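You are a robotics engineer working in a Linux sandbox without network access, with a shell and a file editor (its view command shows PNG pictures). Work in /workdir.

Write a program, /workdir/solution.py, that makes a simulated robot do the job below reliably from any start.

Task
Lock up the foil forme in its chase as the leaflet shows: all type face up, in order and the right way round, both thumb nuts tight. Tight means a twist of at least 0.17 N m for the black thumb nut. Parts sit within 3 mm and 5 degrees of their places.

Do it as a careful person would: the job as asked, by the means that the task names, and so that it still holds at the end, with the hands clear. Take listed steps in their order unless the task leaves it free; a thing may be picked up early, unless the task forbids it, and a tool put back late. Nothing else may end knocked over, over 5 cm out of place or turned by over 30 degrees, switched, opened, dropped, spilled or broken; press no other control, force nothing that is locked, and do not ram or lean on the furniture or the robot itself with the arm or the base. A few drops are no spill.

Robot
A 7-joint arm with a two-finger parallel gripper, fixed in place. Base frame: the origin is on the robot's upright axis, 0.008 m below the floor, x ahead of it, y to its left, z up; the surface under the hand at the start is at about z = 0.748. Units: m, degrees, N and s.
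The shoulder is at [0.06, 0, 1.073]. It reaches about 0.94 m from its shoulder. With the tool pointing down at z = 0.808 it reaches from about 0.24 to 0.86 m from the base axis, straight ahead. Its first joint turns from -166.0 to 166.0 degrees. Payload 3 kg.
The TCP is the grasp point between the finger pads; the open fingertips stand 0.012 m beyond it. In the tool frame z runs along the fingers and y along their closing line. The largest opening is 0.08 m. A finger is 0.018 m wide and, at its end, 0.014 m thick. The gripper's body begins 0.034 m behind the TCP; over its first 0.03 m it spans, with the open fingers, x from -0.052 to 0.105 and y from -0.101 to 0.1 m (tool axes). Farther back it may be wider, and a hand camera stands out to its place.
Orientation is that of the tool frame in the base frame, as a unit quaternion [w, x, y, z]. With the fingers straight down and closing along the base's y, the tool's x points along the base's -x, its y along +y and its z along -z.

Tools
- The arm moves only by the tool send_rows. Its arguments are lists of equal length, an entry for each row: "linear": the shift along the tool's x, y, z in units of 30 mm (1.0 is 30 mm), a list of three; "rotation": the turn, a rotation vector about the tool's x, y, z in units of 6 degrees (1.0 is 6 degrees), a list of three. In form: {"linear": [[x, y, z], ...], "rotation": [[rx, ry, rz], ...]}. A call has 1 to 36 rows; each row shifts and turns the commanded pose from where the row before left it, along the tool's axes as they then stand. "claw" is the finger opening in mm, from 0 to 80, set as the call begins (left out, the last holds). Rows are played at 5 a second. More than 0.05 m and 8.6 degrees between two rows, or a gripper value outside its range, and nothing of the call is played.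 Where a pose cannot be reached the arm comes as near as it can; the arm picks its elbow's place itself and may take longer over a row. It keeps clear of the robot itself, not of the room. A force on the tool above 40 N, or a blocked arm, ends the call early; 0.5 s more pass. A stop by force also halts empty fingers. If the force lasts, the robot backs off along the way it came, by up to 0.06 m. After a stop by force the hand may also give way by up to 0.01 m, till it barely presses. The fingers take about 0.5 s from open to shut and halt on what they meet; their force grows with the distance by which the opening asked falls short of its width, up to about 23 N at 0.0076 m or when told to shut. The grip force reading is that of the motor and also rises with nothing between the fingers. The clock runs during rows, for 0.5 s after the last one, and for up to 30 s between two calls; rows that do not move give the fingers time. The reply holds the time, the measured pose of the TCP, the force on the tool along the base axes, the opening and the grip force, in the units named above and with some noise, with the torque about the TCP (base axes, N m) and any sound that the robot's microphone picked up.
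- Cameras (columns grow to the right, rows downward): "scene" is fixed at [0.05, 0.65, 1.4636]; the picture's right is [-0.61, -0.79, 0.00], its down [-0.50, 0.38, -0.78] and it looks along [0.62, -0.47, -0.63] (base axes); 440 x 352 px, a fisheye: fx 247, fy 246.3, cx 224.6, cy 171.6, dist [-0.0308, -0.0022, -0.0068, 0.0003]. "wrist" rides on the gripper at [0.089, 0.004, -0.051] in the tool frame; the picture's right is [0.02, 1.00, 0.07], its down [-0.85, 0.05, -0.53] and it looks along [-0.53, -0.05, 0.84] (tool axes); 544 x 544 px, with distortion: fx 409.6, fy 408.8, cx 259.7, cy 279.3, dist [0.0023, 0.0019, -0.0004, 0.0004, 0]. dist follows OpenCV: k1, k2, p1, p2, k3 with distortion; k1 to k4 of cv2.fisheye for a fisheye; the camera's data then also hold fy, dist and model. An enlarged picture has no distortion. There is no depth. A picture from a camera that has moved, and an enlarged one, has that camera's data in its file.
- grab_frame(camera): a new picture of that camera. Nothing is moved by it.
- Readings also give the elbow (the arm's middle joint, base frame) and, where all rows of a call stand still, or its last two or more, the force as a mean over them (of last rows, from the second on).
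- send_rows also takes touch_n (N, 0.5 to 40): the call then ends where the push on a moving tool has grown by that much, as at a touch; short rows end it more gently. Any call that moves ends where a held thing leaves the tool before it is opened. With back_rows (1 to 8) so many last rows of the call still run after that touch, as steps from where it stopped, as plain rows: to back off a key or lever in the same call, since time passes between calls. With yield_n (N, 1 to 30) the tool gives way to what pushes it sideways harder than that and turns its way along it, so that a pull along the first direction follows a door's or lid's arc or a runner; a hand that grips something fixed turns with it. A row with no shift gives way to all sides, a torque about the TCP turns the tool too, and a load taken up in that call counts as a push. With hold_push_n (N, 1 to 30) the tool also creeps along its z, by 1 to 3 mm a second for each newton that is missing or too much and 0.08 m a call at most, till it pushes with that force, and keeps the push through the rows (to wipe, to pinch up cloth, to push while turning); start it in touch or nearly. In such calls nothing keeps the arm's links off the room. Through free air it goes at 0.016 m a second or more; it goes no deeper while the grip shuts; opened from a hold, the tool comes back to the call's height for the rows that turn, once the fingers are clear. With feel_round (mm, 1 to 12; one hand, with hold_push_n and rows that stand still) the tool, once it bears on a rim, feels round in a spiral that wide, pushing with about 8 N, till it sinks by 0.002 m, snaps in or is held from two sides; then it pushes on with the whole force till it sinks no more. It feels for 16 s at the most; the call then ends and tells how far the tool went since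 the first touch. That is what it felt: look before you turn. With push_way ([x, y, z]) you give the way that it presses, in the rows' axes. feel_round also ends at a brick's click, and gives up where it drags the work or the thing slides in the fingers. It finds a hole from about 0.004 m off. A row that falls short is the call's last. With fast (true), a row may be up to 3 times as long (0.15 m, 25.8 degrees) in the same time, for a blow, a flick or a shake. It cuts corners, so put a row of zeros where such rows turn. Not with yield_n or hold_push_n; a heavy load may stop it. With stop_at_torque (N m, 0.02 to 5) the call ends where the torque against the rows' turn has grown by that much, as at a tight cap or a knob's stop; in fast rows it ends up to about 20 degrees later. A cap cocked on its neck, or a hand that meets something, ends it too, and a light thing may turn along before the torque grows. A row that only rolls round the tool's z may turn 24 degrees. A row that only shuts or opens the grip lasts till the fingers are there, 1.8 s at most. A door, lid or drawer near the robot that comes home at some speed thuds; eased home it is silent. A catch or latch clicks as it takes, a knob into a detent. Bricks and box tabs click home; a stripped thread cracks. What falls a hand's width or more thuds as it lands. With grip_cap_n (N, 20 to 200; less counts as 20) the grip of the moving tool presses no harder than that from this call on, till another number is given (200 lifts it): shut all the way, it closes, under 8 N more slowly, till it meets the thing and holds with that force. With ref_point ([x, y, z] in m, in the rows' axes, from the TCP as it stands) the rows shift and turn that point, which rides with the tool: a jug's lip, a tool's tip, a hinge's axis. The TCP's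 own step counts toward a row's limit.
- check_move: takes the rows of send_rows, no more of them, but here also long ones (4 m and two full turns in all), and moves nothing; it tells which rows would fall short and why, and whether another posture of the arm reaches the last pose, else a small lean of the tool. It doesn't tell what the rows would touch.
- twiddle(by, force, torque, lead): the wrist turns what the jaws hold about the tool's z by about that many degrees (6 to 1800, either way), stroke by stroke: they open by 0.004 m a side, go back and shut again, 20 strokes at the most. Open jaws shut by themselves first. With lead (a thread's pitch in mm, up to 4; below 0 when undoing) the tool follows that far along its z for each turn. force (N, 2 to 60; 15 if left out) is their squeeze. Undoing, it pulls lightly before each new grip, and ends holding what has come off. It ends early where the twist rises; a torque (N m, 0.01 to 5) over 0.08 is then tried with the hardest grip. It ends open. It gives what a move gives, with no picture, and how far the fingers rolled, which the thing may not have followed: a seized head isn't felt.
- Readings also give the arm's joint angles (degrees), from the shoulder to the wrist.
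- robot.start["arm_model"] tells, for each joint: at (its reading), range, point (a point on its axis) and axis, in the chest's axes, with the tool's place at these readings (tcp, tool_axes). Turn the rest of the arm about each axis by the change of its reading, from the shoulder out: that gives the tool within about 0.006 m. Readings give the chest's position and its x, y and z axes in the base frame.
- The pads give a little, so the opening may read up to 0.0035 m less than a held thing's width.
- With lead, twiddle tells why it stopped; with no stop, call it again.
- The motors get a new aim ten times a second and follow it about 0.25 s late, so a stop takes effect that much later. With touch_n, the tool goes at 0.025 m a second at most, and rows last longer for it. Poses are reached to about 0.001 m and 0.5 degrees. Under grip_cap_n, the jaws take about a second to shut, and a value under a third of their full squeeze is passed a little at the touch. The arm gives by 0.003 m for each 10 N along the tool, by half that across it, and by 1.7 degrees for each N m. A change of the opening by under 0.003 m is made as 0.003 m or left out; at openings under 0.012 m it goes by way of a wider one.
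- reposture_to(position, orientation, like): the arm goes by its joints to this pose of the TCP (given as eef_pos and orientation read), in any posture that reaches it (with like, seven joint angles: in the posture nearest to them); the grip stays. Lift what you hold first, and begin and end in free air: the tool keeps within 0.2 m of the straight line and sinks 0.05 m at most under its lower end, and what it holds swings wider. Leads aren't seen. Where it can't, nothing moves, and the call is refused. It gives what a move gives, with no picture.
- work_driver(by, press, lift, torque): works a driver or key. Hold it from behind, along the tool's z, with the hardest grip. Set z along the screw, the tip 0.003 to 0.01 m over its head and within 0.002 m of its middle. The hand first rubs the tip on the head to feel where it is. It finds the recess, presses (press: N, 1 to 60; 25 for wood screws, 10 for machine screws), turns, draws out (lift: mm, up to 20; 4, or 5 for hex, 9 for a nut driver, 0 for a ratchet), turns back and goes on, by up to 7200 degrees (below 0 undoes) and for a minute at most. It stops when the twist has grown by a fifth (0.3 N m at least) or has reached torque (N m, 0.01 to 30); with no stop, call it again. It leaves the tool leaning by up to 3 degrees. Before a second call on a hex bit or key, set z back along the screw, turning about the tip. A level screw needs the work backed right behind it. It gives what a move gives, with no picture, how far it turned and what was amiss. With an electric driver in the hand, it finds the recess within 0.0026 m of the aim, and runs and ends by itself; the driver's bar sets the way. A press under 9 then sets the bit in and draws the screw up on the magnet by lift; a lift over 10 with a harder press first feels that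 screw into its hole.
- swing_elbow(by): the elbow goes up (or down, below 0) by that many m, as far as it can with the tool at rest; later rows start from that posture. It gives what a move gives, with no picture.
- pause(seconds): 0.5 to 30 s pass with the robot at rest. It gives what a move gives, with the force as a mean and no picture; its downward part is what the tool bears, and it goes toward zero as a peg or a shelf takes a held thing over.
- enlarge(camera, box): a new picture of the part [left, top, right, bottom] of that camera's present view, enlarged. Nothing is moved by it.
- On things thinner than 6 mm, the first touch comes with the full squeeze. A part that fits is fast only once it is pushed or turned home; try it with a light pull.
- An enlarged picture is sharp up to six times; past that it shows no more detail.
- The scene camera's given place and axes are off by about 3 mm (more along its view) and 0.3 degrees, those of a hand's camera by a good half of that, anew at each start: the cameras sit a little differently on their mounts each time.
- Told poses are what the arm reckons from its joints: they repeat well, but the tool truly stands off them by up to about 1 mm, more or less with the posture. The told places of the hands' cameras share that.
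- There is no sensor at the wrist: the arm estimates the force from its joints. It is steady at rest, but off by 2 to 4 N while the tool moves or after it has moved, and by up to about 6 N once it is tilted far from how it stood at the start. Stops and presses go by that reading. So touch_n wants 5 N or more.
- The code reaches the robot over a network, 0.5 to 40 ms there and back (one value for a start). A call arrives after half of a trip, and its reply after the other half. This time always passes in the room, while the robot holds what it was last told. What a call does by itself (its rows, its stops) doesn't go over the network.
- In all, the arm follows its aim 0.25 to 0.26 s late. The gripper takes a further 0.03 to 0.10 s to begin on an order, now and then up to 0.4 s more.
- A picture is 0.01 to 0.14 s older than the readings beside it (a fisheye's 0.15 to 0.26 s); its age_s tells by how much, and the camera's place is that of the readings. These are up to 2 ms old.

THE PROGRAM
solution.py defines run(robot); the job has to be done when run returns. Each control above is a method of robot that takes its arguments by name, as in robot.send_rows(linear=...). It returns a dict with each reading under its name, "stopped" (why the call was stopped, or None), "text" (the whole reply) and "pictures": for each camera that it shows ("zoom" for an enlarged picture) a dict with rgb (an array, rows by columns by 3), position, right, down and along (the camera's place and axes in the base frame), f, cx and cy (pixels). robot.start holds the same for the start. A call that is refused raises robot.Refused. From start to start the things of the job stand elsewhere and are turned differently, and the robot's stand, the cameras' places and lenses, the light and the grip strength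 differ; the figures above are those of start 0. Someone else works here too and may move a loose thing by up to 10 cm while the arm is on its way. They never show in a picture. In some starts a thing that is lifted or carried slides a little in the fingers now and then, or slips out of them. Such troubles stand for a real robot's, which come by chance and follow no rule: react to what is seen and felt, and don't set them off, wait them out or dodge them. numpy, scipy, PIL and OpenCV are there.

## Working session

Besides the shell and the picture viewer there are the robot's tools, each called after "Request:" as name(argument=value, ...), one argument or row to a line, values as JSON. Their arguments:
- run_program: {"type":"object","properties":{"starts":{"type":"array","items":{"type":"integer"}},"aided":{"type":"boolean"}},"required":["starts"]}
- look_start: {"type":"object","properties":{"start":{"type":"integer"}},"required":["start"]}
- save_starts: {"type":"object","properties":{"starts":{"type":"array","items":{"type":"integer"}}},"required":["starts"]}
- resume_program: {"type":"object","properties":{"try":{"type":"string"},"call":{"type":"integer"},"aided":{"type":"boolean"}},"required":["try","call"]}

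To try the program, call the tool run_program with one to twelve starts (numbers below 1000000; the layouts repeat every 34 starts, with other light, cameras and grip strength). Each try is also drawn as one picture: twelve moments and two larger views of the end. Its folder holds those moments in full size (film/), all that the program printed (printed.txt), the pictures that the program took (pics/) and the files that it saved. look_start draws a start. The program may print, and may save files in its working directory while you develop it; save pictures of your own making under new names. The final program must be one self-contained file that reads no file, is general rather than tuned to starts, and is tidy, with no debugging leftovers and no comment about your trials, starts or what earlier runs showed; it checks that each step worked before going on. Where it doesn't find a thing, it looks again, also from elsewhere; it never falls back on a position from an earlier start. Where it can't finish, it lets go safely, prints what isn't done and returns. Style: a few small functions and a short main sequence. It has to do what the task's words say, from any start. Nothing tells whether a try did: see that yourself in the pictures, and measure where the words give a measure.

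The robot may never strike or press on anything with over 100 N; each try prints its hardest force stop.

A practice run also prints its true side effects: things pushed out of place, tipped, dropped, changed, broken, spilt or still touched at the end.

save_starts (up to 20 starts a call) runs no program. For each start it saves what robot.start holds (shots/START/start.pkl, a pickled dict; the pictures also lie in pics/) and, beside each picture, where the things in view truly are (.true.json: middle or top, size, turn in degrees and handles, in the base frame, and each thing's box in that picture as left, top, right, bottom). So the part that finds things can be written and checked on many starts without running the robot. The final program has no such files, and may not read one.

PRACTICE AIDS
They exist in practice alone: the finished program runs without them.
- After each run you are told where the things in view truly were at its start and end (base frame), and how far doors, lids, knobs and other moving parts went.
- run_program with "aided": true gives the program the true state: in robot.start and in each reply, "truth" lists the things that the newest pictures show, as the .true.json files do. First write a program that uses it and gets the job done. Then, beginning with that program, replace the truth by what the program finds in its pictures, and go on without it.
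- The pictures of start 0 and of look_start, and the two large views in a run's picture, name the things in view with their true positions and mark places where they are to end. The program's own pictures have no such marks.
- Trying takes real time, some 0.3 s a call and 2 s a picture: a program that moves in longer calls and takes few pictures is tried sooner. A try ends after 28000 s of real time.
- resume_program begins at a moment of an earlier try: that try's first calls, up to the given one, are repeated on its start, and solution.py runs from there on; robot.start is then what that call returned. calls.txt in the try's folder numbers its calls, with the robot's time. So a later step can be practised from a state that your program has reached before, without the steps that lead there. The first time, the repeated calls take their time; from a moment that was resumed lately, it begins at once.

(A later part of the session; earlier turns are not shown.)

```bash
cd /workdir && cat src/b2_find.py src/b3_room.py src/c_arm.py src/d_survey.py
```

```text
# ---------------------------------------------------------------- finding things

def top_view(view, middle, half, grain):
    """Redraws a picture as seen from above at the height of middle: points, colours, and what was in sight."""
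    steps = np.arange(-half, half, grain)
    grid = middle + np.stack(np.meshgrid(steps, steps, [0.0]), -1)[:, :, 0]
    pixels = view.project(grid).astype(np.float32)
    soft = cv2.GaussianBlur(view.rgb, (0, 0), min(0.35 * grain / abs(view.pixel_size(middle)), 8.0))
    colours = cv2.remap(soft, pixels[..., 0], pixels[..., 1], cv2.INTER_LINEAR, borderMode=cv2.BORDER_REPLICATE)
    return grid, colours + 3.0, view.sees(grid)


def tint(colours):
    """Hue and saturation of white-balanced colours."""
    red, green, blue = np.moveaxis(colours, -1, 0)
    warm, yellow = red - (green + blue) / 2, 0.866 * (green - blue)
    return heading((warm, yellow)), np.hypot(warm, yellow) / colours.mean(-1)


def telltale(kind, colours):
    """The picture in which a kind stands out: its own colour for bars, else the lightness."""
    if kind not in HUES:
        return np.log(colours[..., :2].mean(-1) + 0.15)
    hue, saturation = tint(colours)
    own, slack, vivid = HUES[kind]
    return np.clip(2 - np.abs(wrap(hue - own)) / slack, 0, 1) * np.clip(2 * saturation / vivid - 1, 0, 1)


@functools.cache
def stamps(kind, grain):
    """The look of a kind from above at each turn: the turns, the looks, where they count, and their side."""
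    half = np.array(SIZES[kind][:2]) / 2
    radius = {"quoin": 11, "nut": 19}.get(kind, np.hypot(*half) + (8 if half[0] > 50 else 0))
    side = 2 * int(radius * MM / grain) + 1
    fine = grain / MM / 3
    x, y = (np.indices((3 * side, 3 * side))[::-1] - 3 * side // 2) * fine
    beyond = np.maximum(np.abs(x) - half[0], np.abs(y) - half[1])
    if kind == "quoin":
        look, mask = np.hypot(x, y) > 4, np.hypot(x, y) < radius
    elif kind == "nut":
        look, mask = np.hypot(x, y) > half[0] + 1, np.hypot(x, y) < radius
    elif kind == "chase":
        look, mask = beyond > 1, (beyond < 9) & (beyond > -10)
    elif kind in HUES:
        look, mask = beyond < 2, beyond < 9
    else:
        loops = [np.int32((loop / MM / fine + 3 * side // 2) * 16) for loop in FACES[kind]]
        look, mask = cv2.fillPoly(np.zeros(x.shape, np.uint8), loops, 1, shift=4), beyond < -1.8
    turns = np.arange(0.0, 1 if kind in BORES else SYMMETRY[kind], 3 if half[0] > 50 else 6)
    layers = cv2.GaussianBlur(np.float32(np.dstack([look, mask])), (0, 0), 2.0)
    turned = np.array([cv2.warpAffine(layers, cv2.getRotationMatrix2D((3 * side // 2,) * 2, -angle, 1), x.shape)
                       [1::3, 1::3].reshape(-1, 2) for angle in turns])
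    looks, masks = turned[..., 0].T, np.float32(turned[..., 1].T > 0.5)
    looks = (looks - (looks * masks).sum(0) / masks.sum(0)) * masks
    return turns, looks / np.linalg.norm(looks, axis=0), masks, side


def matches(kind, grid, image, where, grain, least):
    """The local best matches of a kind's look at the given spots, as (score, point, turn), best first."""
    turns, looks, masks, side = stamps(kind, grain)
    windows = np.lib.stride_tricks.sliding_window_view(np.pad(np.float32(image), side // 2, "edge"), (side, side))
    score, angle = np.zeros(image.shape), np.zeros(image.shape)
    for rows, columns in np.array_split(np.array(np.nonzero(where)), 1 + where.sum() // 2000, axis=1):
        patches = windows[rows, columns].reshape(len(rows), side * side)
        spread = patches ** 2 @ masks - (patches @ masks) ** 2 / masks.sum(0) + 0.05 ** 2 * masks.sum(0)
        alike = patches @ looks / np.sqrt(spread)
        score[rows, columns], angle[rows, columns] = alike.max(1), turns[alike.argmax(1)]
    peaks = (score > least) & (score == ndimage.maximum_filter(score, 13))
    return sorted(zip(score[peaks], grid[peaks], angle[peaks]), key=lambda match: -match[0])[:6]


def edge_strength(views, thing, span=1.0 * MM):
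    """How clearly the plain edges of a thing show where it is thought to be."""
    merits = []
    for view in views:
        points, _, _, offsets, slope, light = edge_profiles(view, thing, span)
        nearness = np.exp(-(offsets * view.pixel_size(thing.pos) / span) ** 2)
        merits.append(np.sqrt((slope / light * nearness).max(1))[points[:, 2] <= thing.size[2]])
    return np.concatenate(merits).mean()


def settle(views, guess, others=()):
    """Fits a rough find; flowers and quoins first get the turn that their outline shows."""
    if guess.kind == "quoin":
        guess = max((guess.slid(0, 0, angle) for angle in range(0, 180, 5)),
                    key=lambda thing: edge_strength(views, thing, 1.5 * MM))
    thing = fit(views, guess, (2, 1, 0.6) if guess.kind in TYPE else (4, 2.5, 1.2, 0.6), others)
    if thing.kind == "flower":
        thing = max((thing, thing.slid(0, 0, 90)), key=lambda thing: edge_strength(views, thing, 0.6 * MM))
        thing = fit(views, thing, (0.6,), others)
    return thing


def looks_right(view, thing, white):
    """Whether the top of a fitted thing has the colour of its kind."""
    x, y = np.meshgrid(np.linspace(-0.33, 0.33, 12), np.linspace(-0.33, 0.33, 12))
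    top = view.sample(view.project(thing.world(np.dstack([x, y, np.ones_like(x)]) * thing.size))) + 3.0
    around = view.sample(view.project(thing.corners(0.012))[None]) + 3.0
    hue, saturation = tint(top.mean((0, 1)) / white)
    if thing.kind in BORES:
        return saturation < 0.3 and (np.median(top) < 0.6 * np.median(around)) == (thing.kind == "nut")
    own, slack, _ = HUES.get(thing.kind, HUES["rule"])
    striped = top[..., 0].mean(1).std() > 0.085 * top[..., 0].mean()
    return abs(wrap(hue - own)) < 1.3 * slack and striped == {"rule": True, "reglet": False}.get(thing.kind, striped)


def same_spot(a, b):
    return any(np.all(np.abs(one.local(two.top)[:2]) < one.size[:2] / 2 + 4 * MM) for one, two in ((a, b), (b, a)))


def best_of(things):
    """Of things that claim one spot, keeps the best."""
    kept = []
    for thing in sorted(things, key=lambda thing: -thing.score):
        if not any(same_spot(thing, other) for other in kept):
            kept.append(thing)
    return kept


def detect(view, kinds, middle, half, white):
    """The things of these kinds that stand upright around middle, on a surface at its height."""
    layer = functools.cache(lambda z, grain: top_view(view, middle + z * UP, half, grain))
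    rough = []
    for kind in kinds:
        height = SIZES[kind][2] * MM
        z, grain = ((height + RELIEF, 1.25 * MM) if kind in TYPE else (height, 1.25 * MM) if kind == "quoin" else
                    (height / 2, 4 * MM if kind == "chase" else 2.5 * MM))
        grid, colours, seen = layer(z, grain)
        image = telltale(kind, colours / white)
        if kind in HUES:
            where = cv2.blur(image, (3, 3)) > 0.4
        elif kind in TYPE:
            busy = cv2.blur(np.abs(image - cv2.blur(image, (5, 5))), (11, 11)) > 0.045
            where = busy & (cv2.blur(telltale("rule", colours / white), (15, 15)) > 0.3)
        elif kind == "chase":
            where = seen
        else:
            where = cv2.blur(image, (3, 3)) < cv2.blur(image, (17, 17)) - 0.15
        for score, point, angle in matches(kind, grid, image, where & seen, grain, 0.55):
            rough.append(Thing(point - z * UP, turn("z", angle), kind, score))
    found = []
    for guess in best_of([t for t in rough if t.kind in TYPE]) + [t for t in rough if t.kind not in TYPE]:
        if view.sees(guess.corners()).mean() > 0.7:
            thing = settle([view], guess)
            if thing.score > 0.4 and (thing.kind == "chase" or looks_right(view, thing, white)):
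                found.append(replace(thing, score=(thing.score + 2 * guess.score) / 3))
    return best_of(found)


def raised_points(views, table):
    """Triangulates the spots that several pictures share and keeps those that stand above the parts."""
    sift, matcher = cv2.SIFT_create(contrastThreshold=0.025), cv2.BFMatcher()
    marks = []
    for view in views:
        keys, looks = sift.detectAndCompute(cv2.cvtColor(view.picture["rgb"], cv2.COLOR_RGB2GRAY), None)
        if len(keys) > 2:
            marks.append((view.eye, view.rays(np.array([key.pt for key in keys])), looks))
    points = [np.empty((0, 3))]
    for (eye_a, rays_a, looks_a), (eye_b, rays_b, looks_b) in itertools.combinations(marks, 2):
        base = eye_b - eye_a
        if not 0.08 < np.linalg.norm(base) < 0.33:
            continue
        pairs = [(best.queryIdx, best.trainIdx) for best, second in matcher.knnMatch(looks_a, looks_b, k=2)
                 if best.distance < 0.7 * second.distance]
        first, second = np.array(pairs, int).reshape(-1, 2).T
        a, b = rays_a[first], rays_b[second]
        across = np.cross(a, b)
        sine = np.linalg.norm(across, axis=1) + 1e-9
        depth = (np.cross(base, b) * across).sum(1) / sine ** 2
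        met = (np.abs(across @ base) < 1.5 * MM * sine) & (sine > 0.12) & (depth > 0.15)
        points.append((eye_a + depth[:, None] * a)[met])
    points = np.vstack(points)
    points = points[(points[:, 2] > table + 0.03) & (points[:, 2] < table + 0.35)]
    crowd = KDTree(points).query_ball_point(points, 0.025, return_length=True)
    return points[crowd >= 5]


def leaning_board(points, table):
    """The largest leaning plane among the points: a grid over it, down to the table, and the points on it."""
    picks = points[np.random.default_rng(0).integers(len(points), size=(3, 1500))]
    normals = unit(np.cross(picks[1] - picks[0], picks[2] - picks[0]) + 1e-12)
    near = np.abs(points @ normals.T - (picks[0] * normals).sum(1)) < 3 * MM
    on = near[:, (near.sum(0) * (np.abs(normals[:, 2]) < 0.7)).argmax()]
    patch = csgraph.connected_components(distance.cdist(points[on], points[on]) < 0.06)[1]
    on[on] = patch == np.bincount(patch).argmax()
    middle = points[on].mean(0)
    normal = np.linalg.eigh(np.cov(points[on].T))[1][:, 0]
    across = unit(np.cross(UP, normal))
    upward = np.cross(normal, across)
    u, v = (points[on] - middle) @ across, (points[on] - middle) @ upward
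    u, v = np.meshgrid(np.arange(u.min() - 0.03, u.max() + 0.035, 0.008),
                       np.arange((table - middle[2]) / upward[2], v.max() + 0.035, 0.008))
    return middle + u.reshape(-1, 1) * across + v.reshape(-1, 1) * upward, on


def tall_things(views, table):
    """Points that cover the boards and whatever else stands tall on the bench."""
    points, boards = raised_points(views, table), []
    while len(points) > 40:
        grid, on = leaning_board(points, table)
        if on.sum() < 40:
            break
        boards.append(grid)
        points = points[KDTree(grid).query(points)[0] > 0.015]
    return np.vstack(boards + [points])


# ---------------------------------------------------------------- the arm

FINGERTIP = 0.012
WIDEST = 0.08
UPPER_ARM, FOREARM = 0.327, 0.393
# Boxes in the tool frame (low and high corner, mm). A finger's y counts from its pad; the rest has a margin.
FINGER_BOXES = np.array([[(-9, 0, -6), (9, 14, 12)], [(-10, 0, -15), (10, 19, -6)], [(-11, 0, -36), (11, 27, -15)]])
HAND_BOXES = np.array([[(-26, -106, -150), (26, 106, -32)], [(-57, -26, -95), (0, 26, -41)],
                       [(0, -32, -105), (117, 32, -44)], [(-80, -80, -300), (80, 80, -105)]])


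def finger_blocks(pose, gap):
    """The parts of the hand that get into its camera's way."""
    return [Thing(pose.world([0.0, side * (gap / 2 + 0.014), -0.046]), pose.rot, "finger") for side in (-1, 1)] + [
        Thing(pose.world([0.0, 0.0, -0.1]), pose.rot, "palm")]


def hand_boxes(gap):
    return np.vstack([FINGER_BOXES * MM + [0.0, gap / 2, 0.0], HAND_BOXES * MM])


def hand_clearance(points, pose, gap):
    """How far the hand stays from the nearest of the points."""
    local = pose.local(points)
    local[:, 1] = np.abs(local[:, 1])
    local = local[(local[:, 1] < 0.13) & (np.abs(local[:, 0]) < 0.14) & (local[:, 2] < 0.03), None]
    boxes = hand_boxes(gap)
    return np.maximum(boxes[:, 0] - local, local - boxes[:, 1]).max(-1).min(initial=0.02)


def hand_bottom(pose, gap):
    """The height of the hand's lowest corner."""
    slope = np.array([pose.rot[2, 0], -abs(pose.rot[2, 1]), pose.rot[2, 2]])
    return pose.pos[2] + (hand_boxes(gap) * slope).min(1).sum(1).min()


class Arm:
    """Straight moves, reach and pictures from the hand camera."""

    def __init__(self, robot):
        self.robot = robot
        self.state = robot.pause(seconds=0.5)
        self.shoulder = np.array(self.state["chest position"]) + [0.06, 0.0, 0.0]
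        self.camera_error = np.zeros(6)
        self.lens = robot.grab_frame(camera="wrist")["pictures"]["wrist"]
        view = View(self.lens, self.camera_error)
        self.mount = self.pose.inverse @ Pose(view.eye, view.axes)

    @property
    def pose(self):
        turned = Rotation.from_quat(np.roll(self.state["orientation"], -1))
        return Pose(np.array(self.state["eef_pos"]), turned.as_matrix())

    @property
    def gap(self):
        return self.state["gripper_width"]

    def bearing(self, point):
        return heading(point - self.shoulder)

    def wrist(self, pose):
        """What a tool pose needs: the last joint's angle, the wrist's distance from the shoulder, and its bend."""
        back = heading(pose.local(self.shoulder))
        joint = pose.world(0.088 * level(back) - 0.207 * UP) - self.shoulder
        stretch = np.linalg.norm(joint)
        fold = np.arccos(min((FOREARM ** 2 + stretch ** 2 - UPPER_ARM ** 2) / (2 * FOREARM * stretch), 1.0))
        bend = np.arctan2(-pose.rot[2, 2], pose.rot[:, 2] @ level(heading(joint))) + np.arcsin(joint[2] / stretch) - fold
        return wrap(45.0 - back) - 45.0, stretch, np.degrees(bend)

    def reaches(self, pose):
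        roll, stretch, bend = self.wrist(pose)
        sideways = abs(pose.rot[:, 2] @ level(self.bearing(pose.pos) + 90.0))
        return abs(roll + 45.0) < 156.0 - 50.0 * sideways and stretch < 0.716 and bend > 7.0

    def play(self, poses, **options):
        """Plays the poses as rows. True if they were stopped on the way."""
        steps = [a.inverse @ b for a, b in zip([self.pose] + poses, poses)]
        linear = [(step.pos / 0.03).tolist() for step in steps]
        rotation = [(Rotation.from_matrix(step.rot).as_rotvec(degrees=True) / 6).tolist() for step in steps]
        for k in range(0, len(poses), 36):
            self.state = self.robot.send_rows(linear=linear[k:k + 36], rotation=rotation[k:k + 36], **options)
            if self.state["stopped"]:
                return True
        return False

    def line(self, start, goal, step):
        """Poses along the straight way, with the hand turning the way that its last joint allows."""
        over = turn("y", 180.0)
        first, final = (Rotation.from_matrix(pose.rot @ over).as_euler("ZYX", degrees=True) for pose in (start, goal))
        change = final - first
        change[0] -= 360.0 * round((change[0] + self.wrist(goal)[0] - self.wrist(start)[0]) / 360.0)
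        length, angle = np.linalg.norm(goal.pos - start.pos), np.hypot(change[0], np.abs(change[1:]).sum())
        # The arm lands best from a short last row, but skips rows of about a millimetre.
        last = 1.0 / max(length / 0.0026, angle / 1.5, 1.0)
        rows = int(np.ceil(max(length / step, angle / 8.0) * (1.0 - last)))
        shares = list(np.linspace(0.0, 1.0 - last, rows + 1)[1:]) + [1.0]
        return [Pose(start.pos + (goal.pos - start.pos) * s, turn("ZYX", first + change * s) @ over) for s in shares]

    def move(self, *goals, step=0.03, **options):
        """Goes straight from pose to pose and settles at the last. True if it was stopped on the way."""
        poses = [pose for start, goal in zip((self.pose,) + goals, goals) for pose in self.line(start, goal, step)]
        return self.play(poses + [goals[-1]] * 2, **options)

    def go(self, *goals, **options):
        """A move that has to arrive."""
        if self.move(*goals, **options):
            raise Trouble(f"the arm was stopped on its way: {self.state['stopped']}")
        miss = goals[-1].inverse @ self.pose
        if np.linalg.norm(miss.pos) > 0.006 or Rotation.from_matrix(miss.rot).magnitude() > np.radians(3):
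            raise Trouble("the arm fell short of its aim")

    def touch(self, pose, way, before=0.004, beyond=0.003):
        """Comes up to a pose along a way, slowly at the end, and goes on till it touches. True if it did."""
        if self.move(pose.shifted(-before * way), step=0.005, touch_n=9):
            return True
        creep = [pose.shifted(depth * way) for depth in np.arange(1.1 * MM - before, beyond + MM, 1.1 * MM)]
        return self.play(creep + creep[-1:] * 2, touch_n=6)

    def swing(self, pose):
        """Goes through free air to a pose, with the elbow up. False if it can't get there."""
        like = [self.bearing(pose.pos), 15.0, 0.0, 110.0, 0.0, 60.0, self.wrist(pose)[0]]
        try:
            self.robot.reposture_to(position=pose.pos.tolist(), like=[float(angle) for angle in like],
                                    orientation=np.roll(Rotation.from_matrix(pose.rot).as_quat(), 1).tolist())
        except self.robot.Refused:
            return False
        self.state = self.robot.pause(seconds=0.5)
        return True

    def lift_elbow(self):
        if abs(self.state["joint angles"][2]) > 45.0:
            self.state = self.robot.swing_elbow(by=0.2)

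    def claw(self, gap):
        self.play([self.pose] * 4, claw=float(np.clip(gap / MM, 0.0, 80.0)))

    def camera_pose(self, eye, yaw, pitch):
        """The tool pose that puts the camera at eye, looking pitch from straight down toward yaw."""
        own_pitch = np.degrees(np.arctan2(-self.mount.rot[0, 2], self.mount.rot[2, 2]))
        rot = tool_down(yaw, pitch - own_pitch)
        return Pose(eye - rot @ self.mount.pos, rot)

    def viewpoint(self, target, rot, distance):
        """The tool pose with that turn from which the camera sees target clear of the fingers."""
        return Pose(target - rot @ self.mount.world(distance * np.array([0.0, -0.2, 1.0])), rot)

    def look(self, points=None):
        """A picture from the hand; with points, an enlarged one of the region around them."""
        fingers = finger_blocks(self.pose, self.gap)
        if points is None:
            return View(self.robot.grab_frame(camera="wrist")["pictures"]["wrist"], self.camera_error, fingers)
        camera = self.pose @ self.mount
        now = dict(self.lens, position=camera.pos, **dict(zip(("right", "down", "along"), camera.rot.T)))
        size = len(self.lens["rgb"])
        pixels = np.clip(View(now, self.camera_error).project(points), 0, size)
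        half = np.clip(np.ptp(pixels, axis=0).max() / 2, size / 12, size / 2)
        middle = np.clip((pixels.min(0) + pixels.max(0)) / 2, half, size - half)
        box = [int(round(edge)) for edge in (*(middle - half), *(middle + half))]
        return View(self.robot.enlarge(camera="wrist", box=box)["pictures"]["zoom"], self.camera_error, fingers)


# ---------------------------------------------------------------- getting to know the bench

TABLE = 0.742
WIDEST_BEARING = 105.0
# The camera's distance from the robot, its height over the table and its pitch from straight down.
SURVEY_ARCS = ((0.42, 0.44, 15.0), (0.62, 0.42, 18.0))
OUTWARD_ARC = (0.47, 0.38, 52.0)


def look_round(arm, table, bearings, radius, height, pitch):
    """Pictures from along an arc around the robot."""
    for bearing in bearings:
        eye = arm.shoulder * [1, 1, 0] + radius * level(bearing) + (table + height) * UP
        if abs(bearing) < WIDEST_BEARING and arm.swing(arm.camera_pose(eye, bearing, pitch)):
            yield arm.look()


def middle_of(view, table):
    """The middle of the part of the table that a picture shows."""
    along = view.axes[:, 2]
    return view.eye + along * (table - view.eye[2]) / along[2] + 0.08 * level(heading(along))


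def find_chase(arm, table):
    """Sweeps the bench till the chase shows."""
    ahead = arm.bearing(arm.pose.pos)
    bearings = ahead - np.copysign(1, ahead - 20) * np.array([0, 25, 50, -25, -50, 75, 100, 125, -75])
    for arc in SURVEY_ARCS:
        for view in look_round(arm, table, bearings, *arc):
            grid, colours, seen = top_view(view, middle_of(view, table) + FLOOR * UP, 0.4, 4 * MM)
            image = telltale("chase", colours / np.median(colours))
            for _, point, angle in matches("chase", grid, image, seen, 4 * MM, 0.6):
                chase = Thing(point - FLOOR * UP, turn("z", angle), "chase")
                if view.sees(chase.corners()).mean() > 0.7:
                    chase = fit([view], chase, (6, 4, 2.5, 1.2), unknowns=4)
                    if chase.score > 0.55:
                        return chase
    raise Trouble("the chase is not to be seen")


def circle_chase(arm, chase):
    """Pictures of the chase from all sides."""
    views = []
    for side, pitch in ((0, 5), (-80, 25), (0, 40), (80, 25), (170, 15)):
        yaw = arm.bearing(chase.pos) + side
        pose = arm.camera_pose(chase.pos - 0.3 * tool_down(yaw, pitch)[:, 2], yaw, pitch + 4)
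        if arm.reaches(pose) and arm.swing(pose):
            views.append(arm.look())
    for height in (0.25, 0.13):
        arm.go(Pose(chase.pos + height * UP, tool_down(arm.bearing(chase.pos))))
        views.append(arm.look())
    return views


def head_up(views, chase):
    """Of the chase's two like turns, the one that has the studs where the pictures show them."""
    def stud_contrast(guess):
        spots = guess.world(STUDS - 5 * MM * UP)[:, None] + (np.indices((9, 9, 1)).reshape(3, -1).T - [4, 4, 0]) * 0.0015
        return np.mean([np.log(view.sample(view.project(spots)).mean(-1) + 20).std(1) for view in views])

    return max((chase, chase.slid(0, 0, 180)), key=stud_contrast)


def calibrate(arm, views, chase, table=None):
    """Finds the chase's pose together with the error of the camera's mount; table is its felt height."""
    for span in (6, 4, 2.5, 1.2, 1):
        marks = [edge_marks(view, chase, span * MM) for view in views]

        def misses(change):
            moved = chase.slid(*change[6:])
            for view in views:
                view.correct(change[:6] * MM)
            felt = [] if table is None else np.repeat(0.5 * (moved.pos[2] - table) / MM, 50)
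            return np.concatenate([miss(moved) * weight for miss, weight in marks] + [0.1 * change[:6], felt])

        start = np.r_[arm.camera_error / MM, np.zeros(4)]
        change = least_squares(misses, start, loss="cauchy", f_scale=max(0.4, span / 3)).x
        misses(change)
        arm.camera_error, chase = change[:6] * MM, chase.slid(*change[6:])
    return chase


def feel_table(arm, chase):
    """The table's height, from a touch on the floor of the chase."""
    floor = Pose(chase.pos + (FLOOR + FINGERTIP) * UP, arm.pose.rot)
    arm.claw(0.0)
    if not arm.touch(floor, -UP, before=0.008, beyond=0.01):
        raise Trouble("the floor of the chase is not where it seemed to be")
    table = arm.pose.pos[2] - FLOOR - FINGERTIP
    arm.go(floor.shifted(0.25 * UP))
    arm.claw(WIDEST)
    return table


def table_colour(views, chase):
    ring = chase.corners(0.02)[[0, 2, 6, 4]]
    ring = np.linspace(ring, np.roll(ring, 1, 0), 12).reshape(-1, 3)
    return np.median(np.vstack([view.sample(view.project(ring)[None])[0][view.sees(ring, [chase])]
                                for view in views]), 0)




def agreed(finds, wanted):
    """The finds from several pictures that bear each other out, no more of a kind than are wanted."""
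    votes = {thing: sum(other.score - 0.55 for other in finds
                        if other.kind == thing.kind and np.linalg.norm(other.pos - thing.pos) < 0.005)
             for thing in best_of(finds)}
    parts = []
    for thing in sorted(votes, key=votes.get, reverse=True):
        if votes[thing] > 0.27 and sum(part.kind == thing.kind for part in parts) < wanted.count(thing.kind):
            parts.append(thing)
    return parts
```

```bash
cd /workdir && cat src/e_bench.py src/f_handle.py src/g_job.py
```

```text
CARRY = 0.04


class Bench:
    """What is known of the bench. Set parts are kept in the chase's frame, a held part in the tool's."""

    def __init__(self, arm):
        self.arm = arm
        chase = find_chase(arm, TABLE)
        views = circle_chase(arm, chase)
        chase = head_up(views, calibrate(arm, views, chase))
        self.chase = calibrate(arm, views, chase, feel_table(arm, chase))
        self.table = self.chase.pos[2]
        self.white = table_colour(views, self.chase)
        self.loose, self.set, self.held, self.surveys = [], [], None, 0
        bearings = arm.bearing(self.chase.pos) + np.arange(50, -51, -10)
        self.tall = tall_things(list(look_round(arm, self.table, bearings, *OUTWARD_ARC)), self.table)
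        self.survey()
        self.area = Delaunay(np.vstack([thing.corners()[:, :2] for thing in self.loose + [self.chase]]))

    def survey(self):
        """Looks over the whole bench for the loose parts, each time from other spots."""
        bearings = self.arm.bearing(self.chase.pos) + np.arange(-60, 61, 20) + wrap(7.0 * self.surveys, 20.0)
        wanted = [place.kind for place in PLACES[len(self.set):]]
        self.surveys += 1
        finds = []
        for arc, way in zip(SURVEY_ARCS + (OUTWARD_ARC,), (1, -1, 1)):
            if arc != OUTWARD_ARC or len(agreed(finds, wanted)) < len(wanted):
                for view in look_round(self.arm, self.table, bearings[::way], *arc):
                    finds += self.parts_in(view, sorted(set(wanted)))
        self.loose = agreed(finds, wanted)

    def parts_in(self, view, kinds):
        """The loose parts that a picture shows on the table and on the floor of the chase."""
        parts = [thing for thing in detect(view, kinds, middle_of(view, self.table), 0.4, self.white)
                 if self.chase.distance(thing.pos) > 0 and np.linalg.norm((thing.pos - self.arm.shoulder)[:2]) < 1.02]
        if view.sees(self.chase.corners()).mean() > 0.7:
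            parts += [thing for thing in detect(view, kinds, self.chase.pos + FLOOR * UP, 0.16, self.white)
                      if self.chase.distance(thing.pos) < 0
                      and not any(same_spot(thing, self.chase @ part) for part in self.set)]
        return parts

    def things(self, without=None):
        return [self.chase @ part for part in self.set if part is not without] + [
            part for part in self.loose if part is not without]

    def obstacles(self, without=None):
        return np.vstack([self.tall, self.chase.skin()] + [thing.skin() for thing in self.things(without)])

    def room(self, obstacles, pose, gap):
        """The hand's clearance at a pose; below zero where it can't go."""
        if not self.arm.reaches(pose) or hand_bottom(pose, gap) < self.table + 0.5 * MM:
            return -1.0
        return hand_clearance(obstacles, pose, gap)

    def passes(self, obstacles, pose):
        """Whether the hand and its load are high enough at a pose, and keep off these obstacles."""
        if self.held:
            load = (pose @ self.held).on_lowest_side()
            lowest = load.corners()[:, 2].min()
            if lowest < self.table + CARRY or np.any(load.distance(obstacles[obstacles[:, 2] > lowest - 0.008]) < 0.008):
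                return False
        return (hand_bottom(pose, self.arm.gap) > self.table + CARRY
                and hand_clearance(obstacles, pose, self.arm.gap) > 0.008)

    def travel(self, goal):
        """Goes up, across and down to a pose, as low as is safe."""
        arm, obstacles = self.arm, self.obstacles()
        obstacles = obstacles[obstacles[:, 2] > self.table + CARRY - 0.008]
        arm.lift_elbow()
        for height in self.table + np.array([0.055, 0.061, 0.075, 0.1, 0.14, 0.18, 0.22, 0.28, 0.36]):
            over = [pose.shifted(max(height - pose.pos[2], 0.0) * UP) for pose in (arm.pose, goal)]
            if all(self.passes(obstacles, pose) for pose in arm.line(*over, 0.02)):
                break
        arm.go(*over, goal)

    def see_chase(self):
        """Brings the chase's pose up to date from where the hand is."""
        others = self.things() + [self.arm.pose @ part for part in [self.held] if part]
        chase = fit([self.arm.look()], self.chase, (3, 1.5, 0.8), others)
        if chase.score < 0.5:
            raise Trouble("the chase is no longer where it was")
        self.chase = chase

    def seek_chase(self):
        """Looks at the chase from above, and searches for it if it has been moved."""
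        arm = self.arm
        for attempt in range(2):
            self.travel(arm.viewpoint(self.chase.pos, tool_down(arm.bearing(self.chase.pos)), 0.33))
            chase = fit([arm.look()], self.chase, (6, 4, 2.5, 1.2), self.things())
            if chase.score > 0.7:
                self.chase = chase
                return
            found = find_chase(arm, self.table)
            found = found.shifted((self.table - found.pos[2]) * UP)
            self.chase = min(twins(found), key=lambda twin: abs(wrap(twin.yaw - self.chase.yaw)))
        raise Trouble("the chase is not to be seen")

    def see(self, part, others=()):
        """Takes a close look at a part from where the hand is."""
        view, fits = self.arm.look(part.corners(0.015)), []
        for x, y in itertools.product((0, 3.5, -3.5), repeat=2):
            fits.append(fit([view], part.slid(x, y), (3, 2, 1.2, 0.6), others))
            if fits[-1].score > 0.78:
                break
        seen = max(fits, key=lambda thing: thing.score)
        if seen.score < 0.55:
            raise Trouble(f"the {part.kind} is not where it was thought to be")
        return seen

    def circle(self, target, distance, tilt, points=None):
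        """Pictures of a spot from all sides that there is room on."""
        arm, views = self.arm, []
        for yaw in arm.bearing(target) + np.arange(-100, 200, 58):
            poses = [arm.viewpoint(target, tool_down(yaw, less), distance) for less in (tilt, tilt - 15, tilt - 30)]
            for pose in [pose for pose in poses if self.room(self.tall, pose, WIDEST) > 0.01][:1]:
                self.travel(pose)
                views.append(arm.look(points))
        return views


# ---------------------------------------------------------------- planning grips

def grip_width(part, grip):
    return part.size[0] if part.kind == "nut" else np.abs(grip.rot[:, 1]) @ part.size


def grips(part, turns, offsets=(0,), tilts=(0,)):
    """Hand poses in a part's frame: turned about it, offset (mm) along it, and tilted about the closing line."""
    tip = (7.5 if part.kind in FACES else 2.0) * MM
    poses = [Pose(np.array([offset * MM, 0.0, 0.0]), tool_down(angle, tilt))
             for tilt in tilts for offset in offsets for angle in turns]
    return [pose.shifted((tip + np.abs(pose.rot[2]) @ [0.009, 0.0, FINGERTIP]) * UP) for pose in poses]


def any_grips(part):
    """All grips by which a part can be lifted, the surest first."""
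    tilts = (0, 15, -15, 30, -30, 42, -42)
    if part.size[0] > WIDEST:
        return grips(part, (0, 180), (0, 20, -20, 40, -40, 58, -58), tilts)
    return grips(part, range(0, 360, 30 if part.kind == "nut" else 90), (0,), tilts)


def twins(part):
    """The part in each turn in which it looks the same."""
    return [part.slid(0, 0, angle) for angle in range(0, 360, SYMMETRY[part.kind])]


def plan_pick(bench, obstacles, part, options):
    """Of the options (grip, spot to set the part down), the first with ample room, else the roomiest.

    Gives the part in the turn to take it in, the grip, the opening and the spot; None if no option has room.
    """
    best, most = None, 0.7 * MM
    for rank, (grip, spot) in enumerate(options):
        width = grip_width(part, grip)
        there = bench.room(obstacles, spot @ grip, width + 0.004)
        for twin, spare in itertools.product(twins(part), (0.012, 0.005)) if there > MM else []:
            room = min(bench.room(obstacles, twin @ grip, width + spare), spare / 4) - 1e-6 * rank
            if room > most:
                best, most = (twin, grip, width + spare, spot), room
    return best


def lies_free(bench, obstacles, spot, margin):
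    """Whether a part at that spot would lie on the table and keep a margin to everything else."""
    low = obstacles[obstacles[:, 2] < bench.table + 0.05]
    return np.all(bench.area.find_simplex(spot.corners(-0.005)[:, :2]) >= 0) and spot.distance(low).min() > margin


def free_spots(bench, obstacles, part):
    """Spots in easy reach where a part can be laid on the table, the nearest first."""
    base = bench.arm.shoulder * [1, 1, 0] + bench.table * UP
    points = [base + radius * level(bearing) for radius in np.arange(0.44, 0.77, 0.02)
              for bearing in np.arange(-WIDEST_BEARING, WIDEST_BEARING, 1.2 / radius)]
    points = [point for point in points if bench.area.find_simplex(point[:2]) >= 0 and bench.chase.distance(point) > 0]
    points.sort(key=lambda point: np.linalg.norm(point - part.pos))
    for margin, point, angle in itertools.product((0.024, 0.008), points, range(0, 360, 30)):
        spot = Thing(point, turn("z", part.yaw + angle), part.kind)
        if lies_free(bench, obstacles, spot, margin):
            yield spot


def plan_move(bench, obstacles, part, good):
    """A plan to lift a part over to a good spot; None if there is none."""
    usable = [grip for grip in any_grips(part) if plan_pick(bench, obstacles, part, [(grip, part)])]
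    for spot in itertools.islice(free_spots(bench, obstacles, part), 150 if usable else 0):
        options = [(grip, spot) for grip in usable if bench.arm.wrist(spot @ grip)[1] > 0.37]
        if good(spot) and (plan := plan_pick(bench, obstacles, part, options)):
            return plan
    return None


def presses(part, yaws, tilts):
    """Poses in which the shut fingertips bear on the middle of a part's top."""
    middle = part.pos + part.height * UP
    return [Pose(middle, tool_down(yaw, tilt)).slid(-9 * np.sign(tilt), 0, 0, -FINGERTIP / MM)
            for tilt in tilts for yaw in yaws]


def plan_drag(bench, obstacles, part, good):
    """The press and the shift that draw a part to a good spot by the shortest free way; None if there is none."""
    bearing = bench.arm.bearing(part.pos)
    poses = [pose for pose in presses(part, bearing + np.arange(0, 360, 15), (0, 15, -15, -30, -42))
             if bench.room(obstacles, pose, 0.0) > 2 * MM]
    low = obstacles[obstacles[:, 2] < bench.table + 0.04]
    ways = [-level(bearing + side) for side in sorted(range(-165, 181, 15), key=abs)]
    margin = min(part.distance(low).min() - MM, 3 * MM)
    for distance in np.arange(0.01, 0.16, 0.01) if poses else []:
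        ways = [way for way in ways if part.shifted(distance * way).distance(low).min() > margin]
        for way in ways:
            spot = part.shifted(distance * way)
            if lies_free(bench, obstacles, spot, margin) and good(spot) and good(spot.shifted(-0.008 * way)):
                for pose in poses:
                    if all(bench.room(obstacles, pose.shifted(share * distance * way), 0.0) > 2 * MM
                           for share in (0.25, 0.5, 0.75, 1.0)):
                        return pose, distance * way
    return None


# ---------------------------------------------------------------- handling parts

def holds(arm, width):
    return -0.0036 < arm.gap - width < 0.003


def pick(bench, part, grip, gap):
    """Looks closely at a loose part, takes it and lifts it."""
    arm = bench.arm
    bench.travel((part @ grip).slid(0, 0, 0, -100))
    bench.loose = [other for other in bench.loose if np.linalg.norm(other.pos - part.pos) > MM]
    pose = bench.see(part, bench.things()) @ grip
    arm.go(pose.slid(0, 0, 0, -35), claw=gap / MM)
    arm.go(pose, step=0.005, touch_n=9)
    arm.claw(0.0)
    if not holds(arm, grip_width(part, grip)):
        arm.claw(gap)
        raise Trouble(f"the fingers missed the {part.kind}")
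    bench.held = (part @ grip).inverse @ part
    arm.go(pose.shifted(0.03 * UP), step=0.012)


def let_go(bench):
    arm = bench.arm
    arm.claw(arm.gap + 0.004)
    bench.held = None
    arm.go(arm.pose.slid(0, 0, 0, -35), step=0.012)


def put_down(bench, spot):
    """Lays the held part on a free spot."""
    pose = spot @ bench.held.inverse
    bench.travel(pose.shifted(0.035 * UP))
    bench.arm.touch(pose, -UP, before=0.008, beyond=0.005)
    bench.loose.append(spot.fallen_flat())
    if bench.arm.pose.pos[2] > pose.pos[2] + 0.009:
        raise Trouble(f"something lies where the {spot.kind} was to go")
    let_go(bench)


def drag(bench, pose, shift):
    """Presses the shut fingers on top of a part, where they touch it at that pose, and draws it along."""
    arm = bench.arm
    bench.travel(pose.shifted(0.04 * UP))
    arm.claw(0.0)
    if not arm.touch(pose, -UP, beyond=0.007) or arm.pose.pos[2] > pose.pos[2] + 0.004:
        raise Trouble("the part to be drawn along is not there")
    pressed = arm.pose.shifted(-0.003 * UP)
    arm.move(pressed, pressed.shifted(shift), step=0.004)
    arm.go(arm.pose.shifted(0.04 * UP), step=0.012)


def shift_part(bench, part, good):
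    """Lifts a loose part over to a good spot, or else draws it toward one. False if there is no way."""
    obstacles = bench.obstacles(without=part)

    def liftable(spot):
        return plan_pick(bench, obstacles, spot, [(grip, spot) for grip in any_grips(spot)])

    if plan := plan_move(bench, obstacles, part, good):
        pick(bench, *plan[:3])
        put_down(bench, plan[3])
    elif plan := (plan_drag(bench, obstacles, part, good) or
                  not liftable(part) and plan_drag(bench, obstacles, part, liftable)):
        pose, shift = plan
        bench.travel(pose.slid(0, 0, 0, -100))
        bench.loose.remove(part)
        seen = bench.see(part, bench.things())
        drag(bench, pose.shifted(seen.pos - part.pos), shift)
        bench.travel(pose.shifted(shift).slid(0, 0, 0, -100))
        bench.loose.append(bench.see(seen.shifted(shift), bench.things()))
    return bool(plan)


def make_room(bench, part, options):
    """Moves a part that can't be taken as it lies, or else the nearest part that may be in its way."""
    obstacles = bench.obstacles(without=part)
    if shift_part(bench, part, lambda spot: plan_pick(bench, obstacles, spot, options)):
        return True
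    front = part.shifted(-0.02 * level(bench.arm.bearing(part.pos)))
    near = {other: front.distance(other.skin()).min() for other in bench.loose if other is not part}
    return any(shift_part(bench, other, lambda spot: front.distance(spot.skin()).min() > 0.1)
               for other in sorted(near, key=near.get) if near[other] < 0.08)


def push(bench, part, way, distance):
    """Pushes a part in the chase from behind, about that far, until it stops."""
    arm, obstacles = bench.arm, bench.obstacles()
    length, width = np.abs(way @ part.rot) @ part.size, np.abs(np.cross(UP, way) @ part.rot) @ part.size
    tip = (7.5 if part.kind in TYPE else 3.0) * MM
    options = []
    for gap, angle, side in itertools.product((0.06, 0.0), (0, 90, 180, 270), (0, 3, -3, 6, -6)):
        if gap == 0.0 or width > WIDEST and angle % 180 == 0:
            behind = length / 2 + (0.014 if angle % 180 else 0.009)
            pose = Pose(part.pos - behind * way + side * MM * np.cross(UP, way) + (FINGERTIP + tip) * UP,
                        tool_down(heading(way) + angle))
            start, end = pose.shifted(-0.004 * way), pose.shifted(distance * way)
            if min(bench.room(obstacles, start, gap), bench.room(bench.tall, end, gap)) > MM:
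                roll = abs(arm.wrist(pose)[0] - arm.wrist(arm.pose)[0])
                options.append((roll + 50 * abs(side) - 9000 * gap, len(options), gap, start, end))
    if not options:
        raise Trouble(f"there is no room to push the {part.kind}")
    _, _, gap, start, end = min(options)
    bench.travel(start.shifted(0.05 * UP))
    arm.go(start.shifted(0.03 * UP), claw=gap / MM)
    arm.go(start, step=0.005, touch_n=9)
    arm.touch(end, way)
    clear = arm.pose.shifted(-0.003 * way)
    arm.go(clear)
    arm.go(clear, clear.shifted(0.05 * UP), step=0.012)


# ---------------------------------------------------------------- the job

def in_chase(kind, x, y, yaw=0.0, z=0.0):
    return Thing(np.array([x, y, z]) * MM + FLOOR * UP, turn("z", yaw), kind)


# The leaflet's steps 2 to 9, in the chase's frame (mm; the head of the forme lies toward +y).
PLACES = [in_chase(*place) for place in (
    ("red", -27.5, 78.8), ("rule", -27.5, 63.8),
    ("peace", -81.7, 39.6), ("level", -45.6, 39.6), ("enter", -9.4, 39.6), ("exit", 26.7, 39.6),
    ("reglet", -27.5, 15.5),
    ("flower", -85.7, -5.7), ("seven", -60.6, -5.7), ("two", -38.5, -5.7), ("nought", -16.5, -5.7),
    ("two", 5.6, -5.7), ("flower", 30.7, -5.7),
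    ("rule", -27.5, -27.0), ("green", -27.5, -45.0),
    ("green", 57.0, 15.8, 90),
    ("quoin", -27.2, -72.6), ("quoin", 84.6, 15.7, 90),
    ("nut", -27.2, -72.6, 0, 12), ("nut", 84.6, 15.7, 0, 12))]
LEFT, HEAD = np.array([-1.0, 0.0, 0.0]), np.array([0.0, 1.0, 0.0])
THREAD = 6 * MM
PITCH = 1 * MM
TIGHT = 0.19
ATTEMPTS = 5


def landings(place):
    """The grips with which a part can go into the chase, each with the spot where it lands."""
    if place.kind == "nut":
        return [(grip, place) for grip in grips(place, range(0, 360, 30))]
    if place.kind == "quoin":
        return [(grip, place.slid(0, 0.3)) for grip in grips(place, (90, 270))]
    if place.kind == "green":
        # Beside the forme there is no room for a finger, so the grip lies beyond the forme's end.
        offset, spot = (42, place.slid(44, -2)) if place.yaw == 0 else (-58, place.slid(-28, -2))
        return [(grip, spot) for grip in grips(place, (0, 180), (offset,))]
    if place.kind in TYPE:
        return [(grip, place.slid(0.7, -19)) for grip in grips(place, (0, 180))]
    spots = [place.slid(0.7, -back) for back in (19, 24, 35, 50)]
    return [(grip, spot) for spot in spots if spot.pos[1] > STUDS[0, 1] + 0.02
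            for grip in grips(place, (0, 180), (0, 18, -18, 36, -36, 54, -54))]


def fetch(bench, place):
    """Brings a part for a place over its landing spot, and gives that spot in the chase's frame."""
    options = [(grip, bench.chase @ spot) for grip, spot in landings(place)]
    for _ in range(8):
        parts = [part for part in bench.loose if part.kind == place.kind]
        if not parts:
            raise Trouble(f"no {place.kind} is to be seen")
        for part in parts:
            if plan := plan_pick(bench, bench.obstacles(without=part), part, options):
                spot = bench.chase.inverse @ plan[3]
                pick(bench, *plan[:3])
                bench.travel((plan[3] @ plan[1]).shifted(0.033 * UP))
                bench.see_chase()
                return spot
        if not any(make_room(bench, part, options) for part in parts):
            break
    raise Trouble(f"there is no room to take the {place.kind}")


def lay_in(bench, spot):
    """Lowers the held part to the floor, clear of its left neighbour, moves it up to that and lets go."""
    arm, pose = bench.arm, bench.chase @ spot @ bench.held.inverse
    left = bench.chase.rot @ LEFT * (0.0 if spot.kind in ("green", "quoin") else 0.004)
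    arm.go(pose.shifted(0.03 * UP - left))
    arm.touch(pose.shifted(-left), -UP)
    slid = arm.pose.pos[2] - pose.pos[2]
    if slid > 0.007 or not holds(arm, grip_width(bench.held, bench.held.inverse)):
        raise Trouble(f"the {spot.kind} did not get down to the floor")
    if left.any():
        arm.move(pose.shifted((slid + 0.003) * UP - left), pose.shifted((slid + 0.003) * UP), step=0.005, touch_n=7)
        arm.touch(arm.pose.shifted(-0.003 * UP), -UP, before=0.003)
    bench.set.append(spot)
    let_go(bench)


def look_at_set(bench, index):
    """Takes a close look at a part in the chase."""
    arm, part = bench.arm, bench.set[index]
    poses = [bench.chase @ arm.viewpoint(part.top, part.rot @ tool_down(angle), 0.17)
             for angle in ((60, 90, 120, 240, 270, 300) if part.size[0] > WIDEST else (0, 90, 180, 270))]
    bench.travel(min(poses, key=lambda pose: (bench.room(bench.tall, pose, WIDEST) < 0.008,
                                              abs(arm.wrist(pose)[0] - arm.wrist(arm.pose)[0]))))
    bench.see_chase()
    bench.set[index] = bench.chase.inverse @ bench.see(bench.chase @ part, bench.things(without=part))
    return bench.set[index]


def push_home(bench, index, way):
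    part, place = bench.set[index], PLACES[index]
    distance = (place.pos - part.pos) @ way
    push(bench, bench.chase @ replace(part, rot=place.rot), bench.chase.rot @ way, distance)
    bench.set[index] = replace(part, rot=place.rot).shifted((distance + 0.5 * MM) * way)


def slide_home(bench, index, way):
    part = bench.set[index]
    shift = way * ((PLACES[index].pos - part.pos) @ way)
    poses = presses(bench.chase @ part, (bench.chase @ part).yaw + np.array([90, 270, 0, 180]), (0,))
    drag(bench, max(poses, key=lambda pose: min(bench.room(bench.tall, end, 0.0) for end in (
        pose, pose.shifted(bench.chase.rot @ shift)))), bench.chase.rot @ shift)
    bench.set[index] = part.shifted(shift)


def sits(part, place, within):
    turned = wrap(part.yaw - place.yaw, SYMMETRY[part.kind]) * (part.kind != "nut")
    return np.linalg.norm(part.pos - place.pos) < within and abs(turned) < 4.0


def seat(bench, index):
    """Closes a part up to its neighbours."""
    place = PLACES[index]
    along, inward = place.rot @ LEFT, place.rot @ HEAD
    for attempt in range(6):
        part = look_at_set(bench, index)
        short, slack = place.pos - part.pos, max(attempt - 2, 0) * 0.4 * MM
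        if place.kind in BORES:
            break
        if place.kind == "green" and abs(short @ along) > 1.5 * MM + slack:
            slide_home(bench, index, along)
        elif short @ inward > 0.5 * MM + slack or abs(wrap(part.yaw - place.yaw)) > 2.5:
            push_home(bench, index, inward)
        elif place.kind != "green" and short @ along > 1.1 * MM + slack:
            push_home(bench, index, along)
        else:
            break
    if not sits(part, place, 2.8 * MM):
        raise Trouble(f"the {place.kind} does not go home")


def free_stroke(bench, place):
    """The hand's pose at a nut from which it can roll farthest, and how far."""
    poses = [bench.chase @ place @ grip for grip in grips(place, range(0, 360, 10))]
    poses.sort(key=lambda pose: bench.arm.wrist(pose)[0])
    runs = itertools.groupby(poses, lambda pose: bench.room(bench.tall, pose, WIDEST) > 3 * MM)
    free = max((list(run) for clear, run in runs if clear), key=len, default=[])
    if len(free) < 4:
        raise Trouble("there is no room to turn the nut")
    steps = min(len(free) - 1, 15)
    return free[(len(free) - 1 - steps) // 2], 10.0 * steps


def start_nut(bench, place):
    """Sets the held nut on its stud and turns it until a light pull shows that the thread has taken."""
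    arm = bench.arm
    pose, arc = free_stroke(bench, place)
    pose = pose.shifted(bench.chase.world(place.pos) + THREAD * UP - pose.world(bench.held.pos))
    bench.travel(pose.shifted(0.012 * UP))
    if not arm.touch(pose, -UP):
        raise Trouble("the nut missed its stud")
    arm.go(arm.pose.slid(0, 0, 0, 1.5), arm.pose.slid(0, 0, arc, 1.5))
    if not arm.move(arm.pose.shifted(0.007 * UP), step=0.002, touch_n=7):
        raise Trouble("the thread did not take")
    arm.claw(arm.gap + 0.01)
    bench.held = None
    bench.set.append(place)


def tighten(bench, place):
    """Runs a nut down stroke by stroke, until two strokes have ended against more than the twist asked for."""
    arm = bench.arm
    pose, arc = free_stroke(bench, place)
    pose, wide = pose.shifted(0.002 * UP), place.size[0] + 0.01
    arm.claw(wide)
    bench.travel(pose.shifted(0.02 * UP))
    arm.go(pose, step=0.005, touch_n=9)
    turns, tight = 0.0, 0
    # The knurls pass on most twist at certain angles, so the strokes differ in length.
    for angle in itertools.cycle(arc - np.array([0.0, 15.0, 7.5, 22.5])):
        arm.claw(0.0)
        if not holds(arm, place.size[0]) or turns > 2 * THREAD / PITCH:
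            arm.claw(wide)
            raise Trouble("the nut does not get tight")
        arm.move(pose.slid(0, 0, angle))
        loaded = arm.state["torque"][2]
        arm.claw(wide)
        turns += angle / 360.0
        tight += loaded - arm.state["torque"][2] > TIGHT and turns > 0.85 * THREAD / PITCH
        if tight >= 2 and turns > THREAD / PITCH + 0.5:
            return
        arm.go(pose)


def recover(bench):
    """Empties the hand and looks anew at where everything is."""
    arm = bench.arm
    if bench.held and arm.gap > 0.008:
        part, obstacles = arm.pose @ bench.held, bench.obstacles()
        for spot in free_spots(bench, obstacles, part):
            if bench.room(obstacles, spot @ bench.held.inverse, arm.gap + 0.004) > 0.004:
                put_down(bench, spot)
                break
        else:
            raise Trouble(f"there is nowhere to lay the {part.kind}")
    bench.held = None
    bench.seek_chase()
    arm.claw(WIDEST)
    bench.survey()


def set_part(bench, index):
    """Fills one place of the leaflet; after any trouble it looks again and has another go."""
    place = PLACES[index]
    for attempt in range(ATTEMPTS):
        try:
            if attempt:
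                recover(bench)
            if len(bench.set) == index:
                (start_nut if place.kind == "nut" else lay_in)(bench, fetch(bench, place))
            if place.kind == "nut":
                tighten(bench, place)
            return seat(bench, index)
        except (Trouble, bench.arm.robot.Refused) as trouble:
            reason = trouble
    raise Trouble(f"{reason}; still to be set: {', '.join(place.kind for place in PLACES[index:])}")


def run(robot):
    arm = Arm(robot)
    try:
        bench = Bench(arm)
        for index in range(len(PLACES)):
            set_part(bench, index)
        bench.seek_chase()
    except (Trouble, robot.Refused) as trouble:
        print(f"The forme is not locked up: {trouble}")
```

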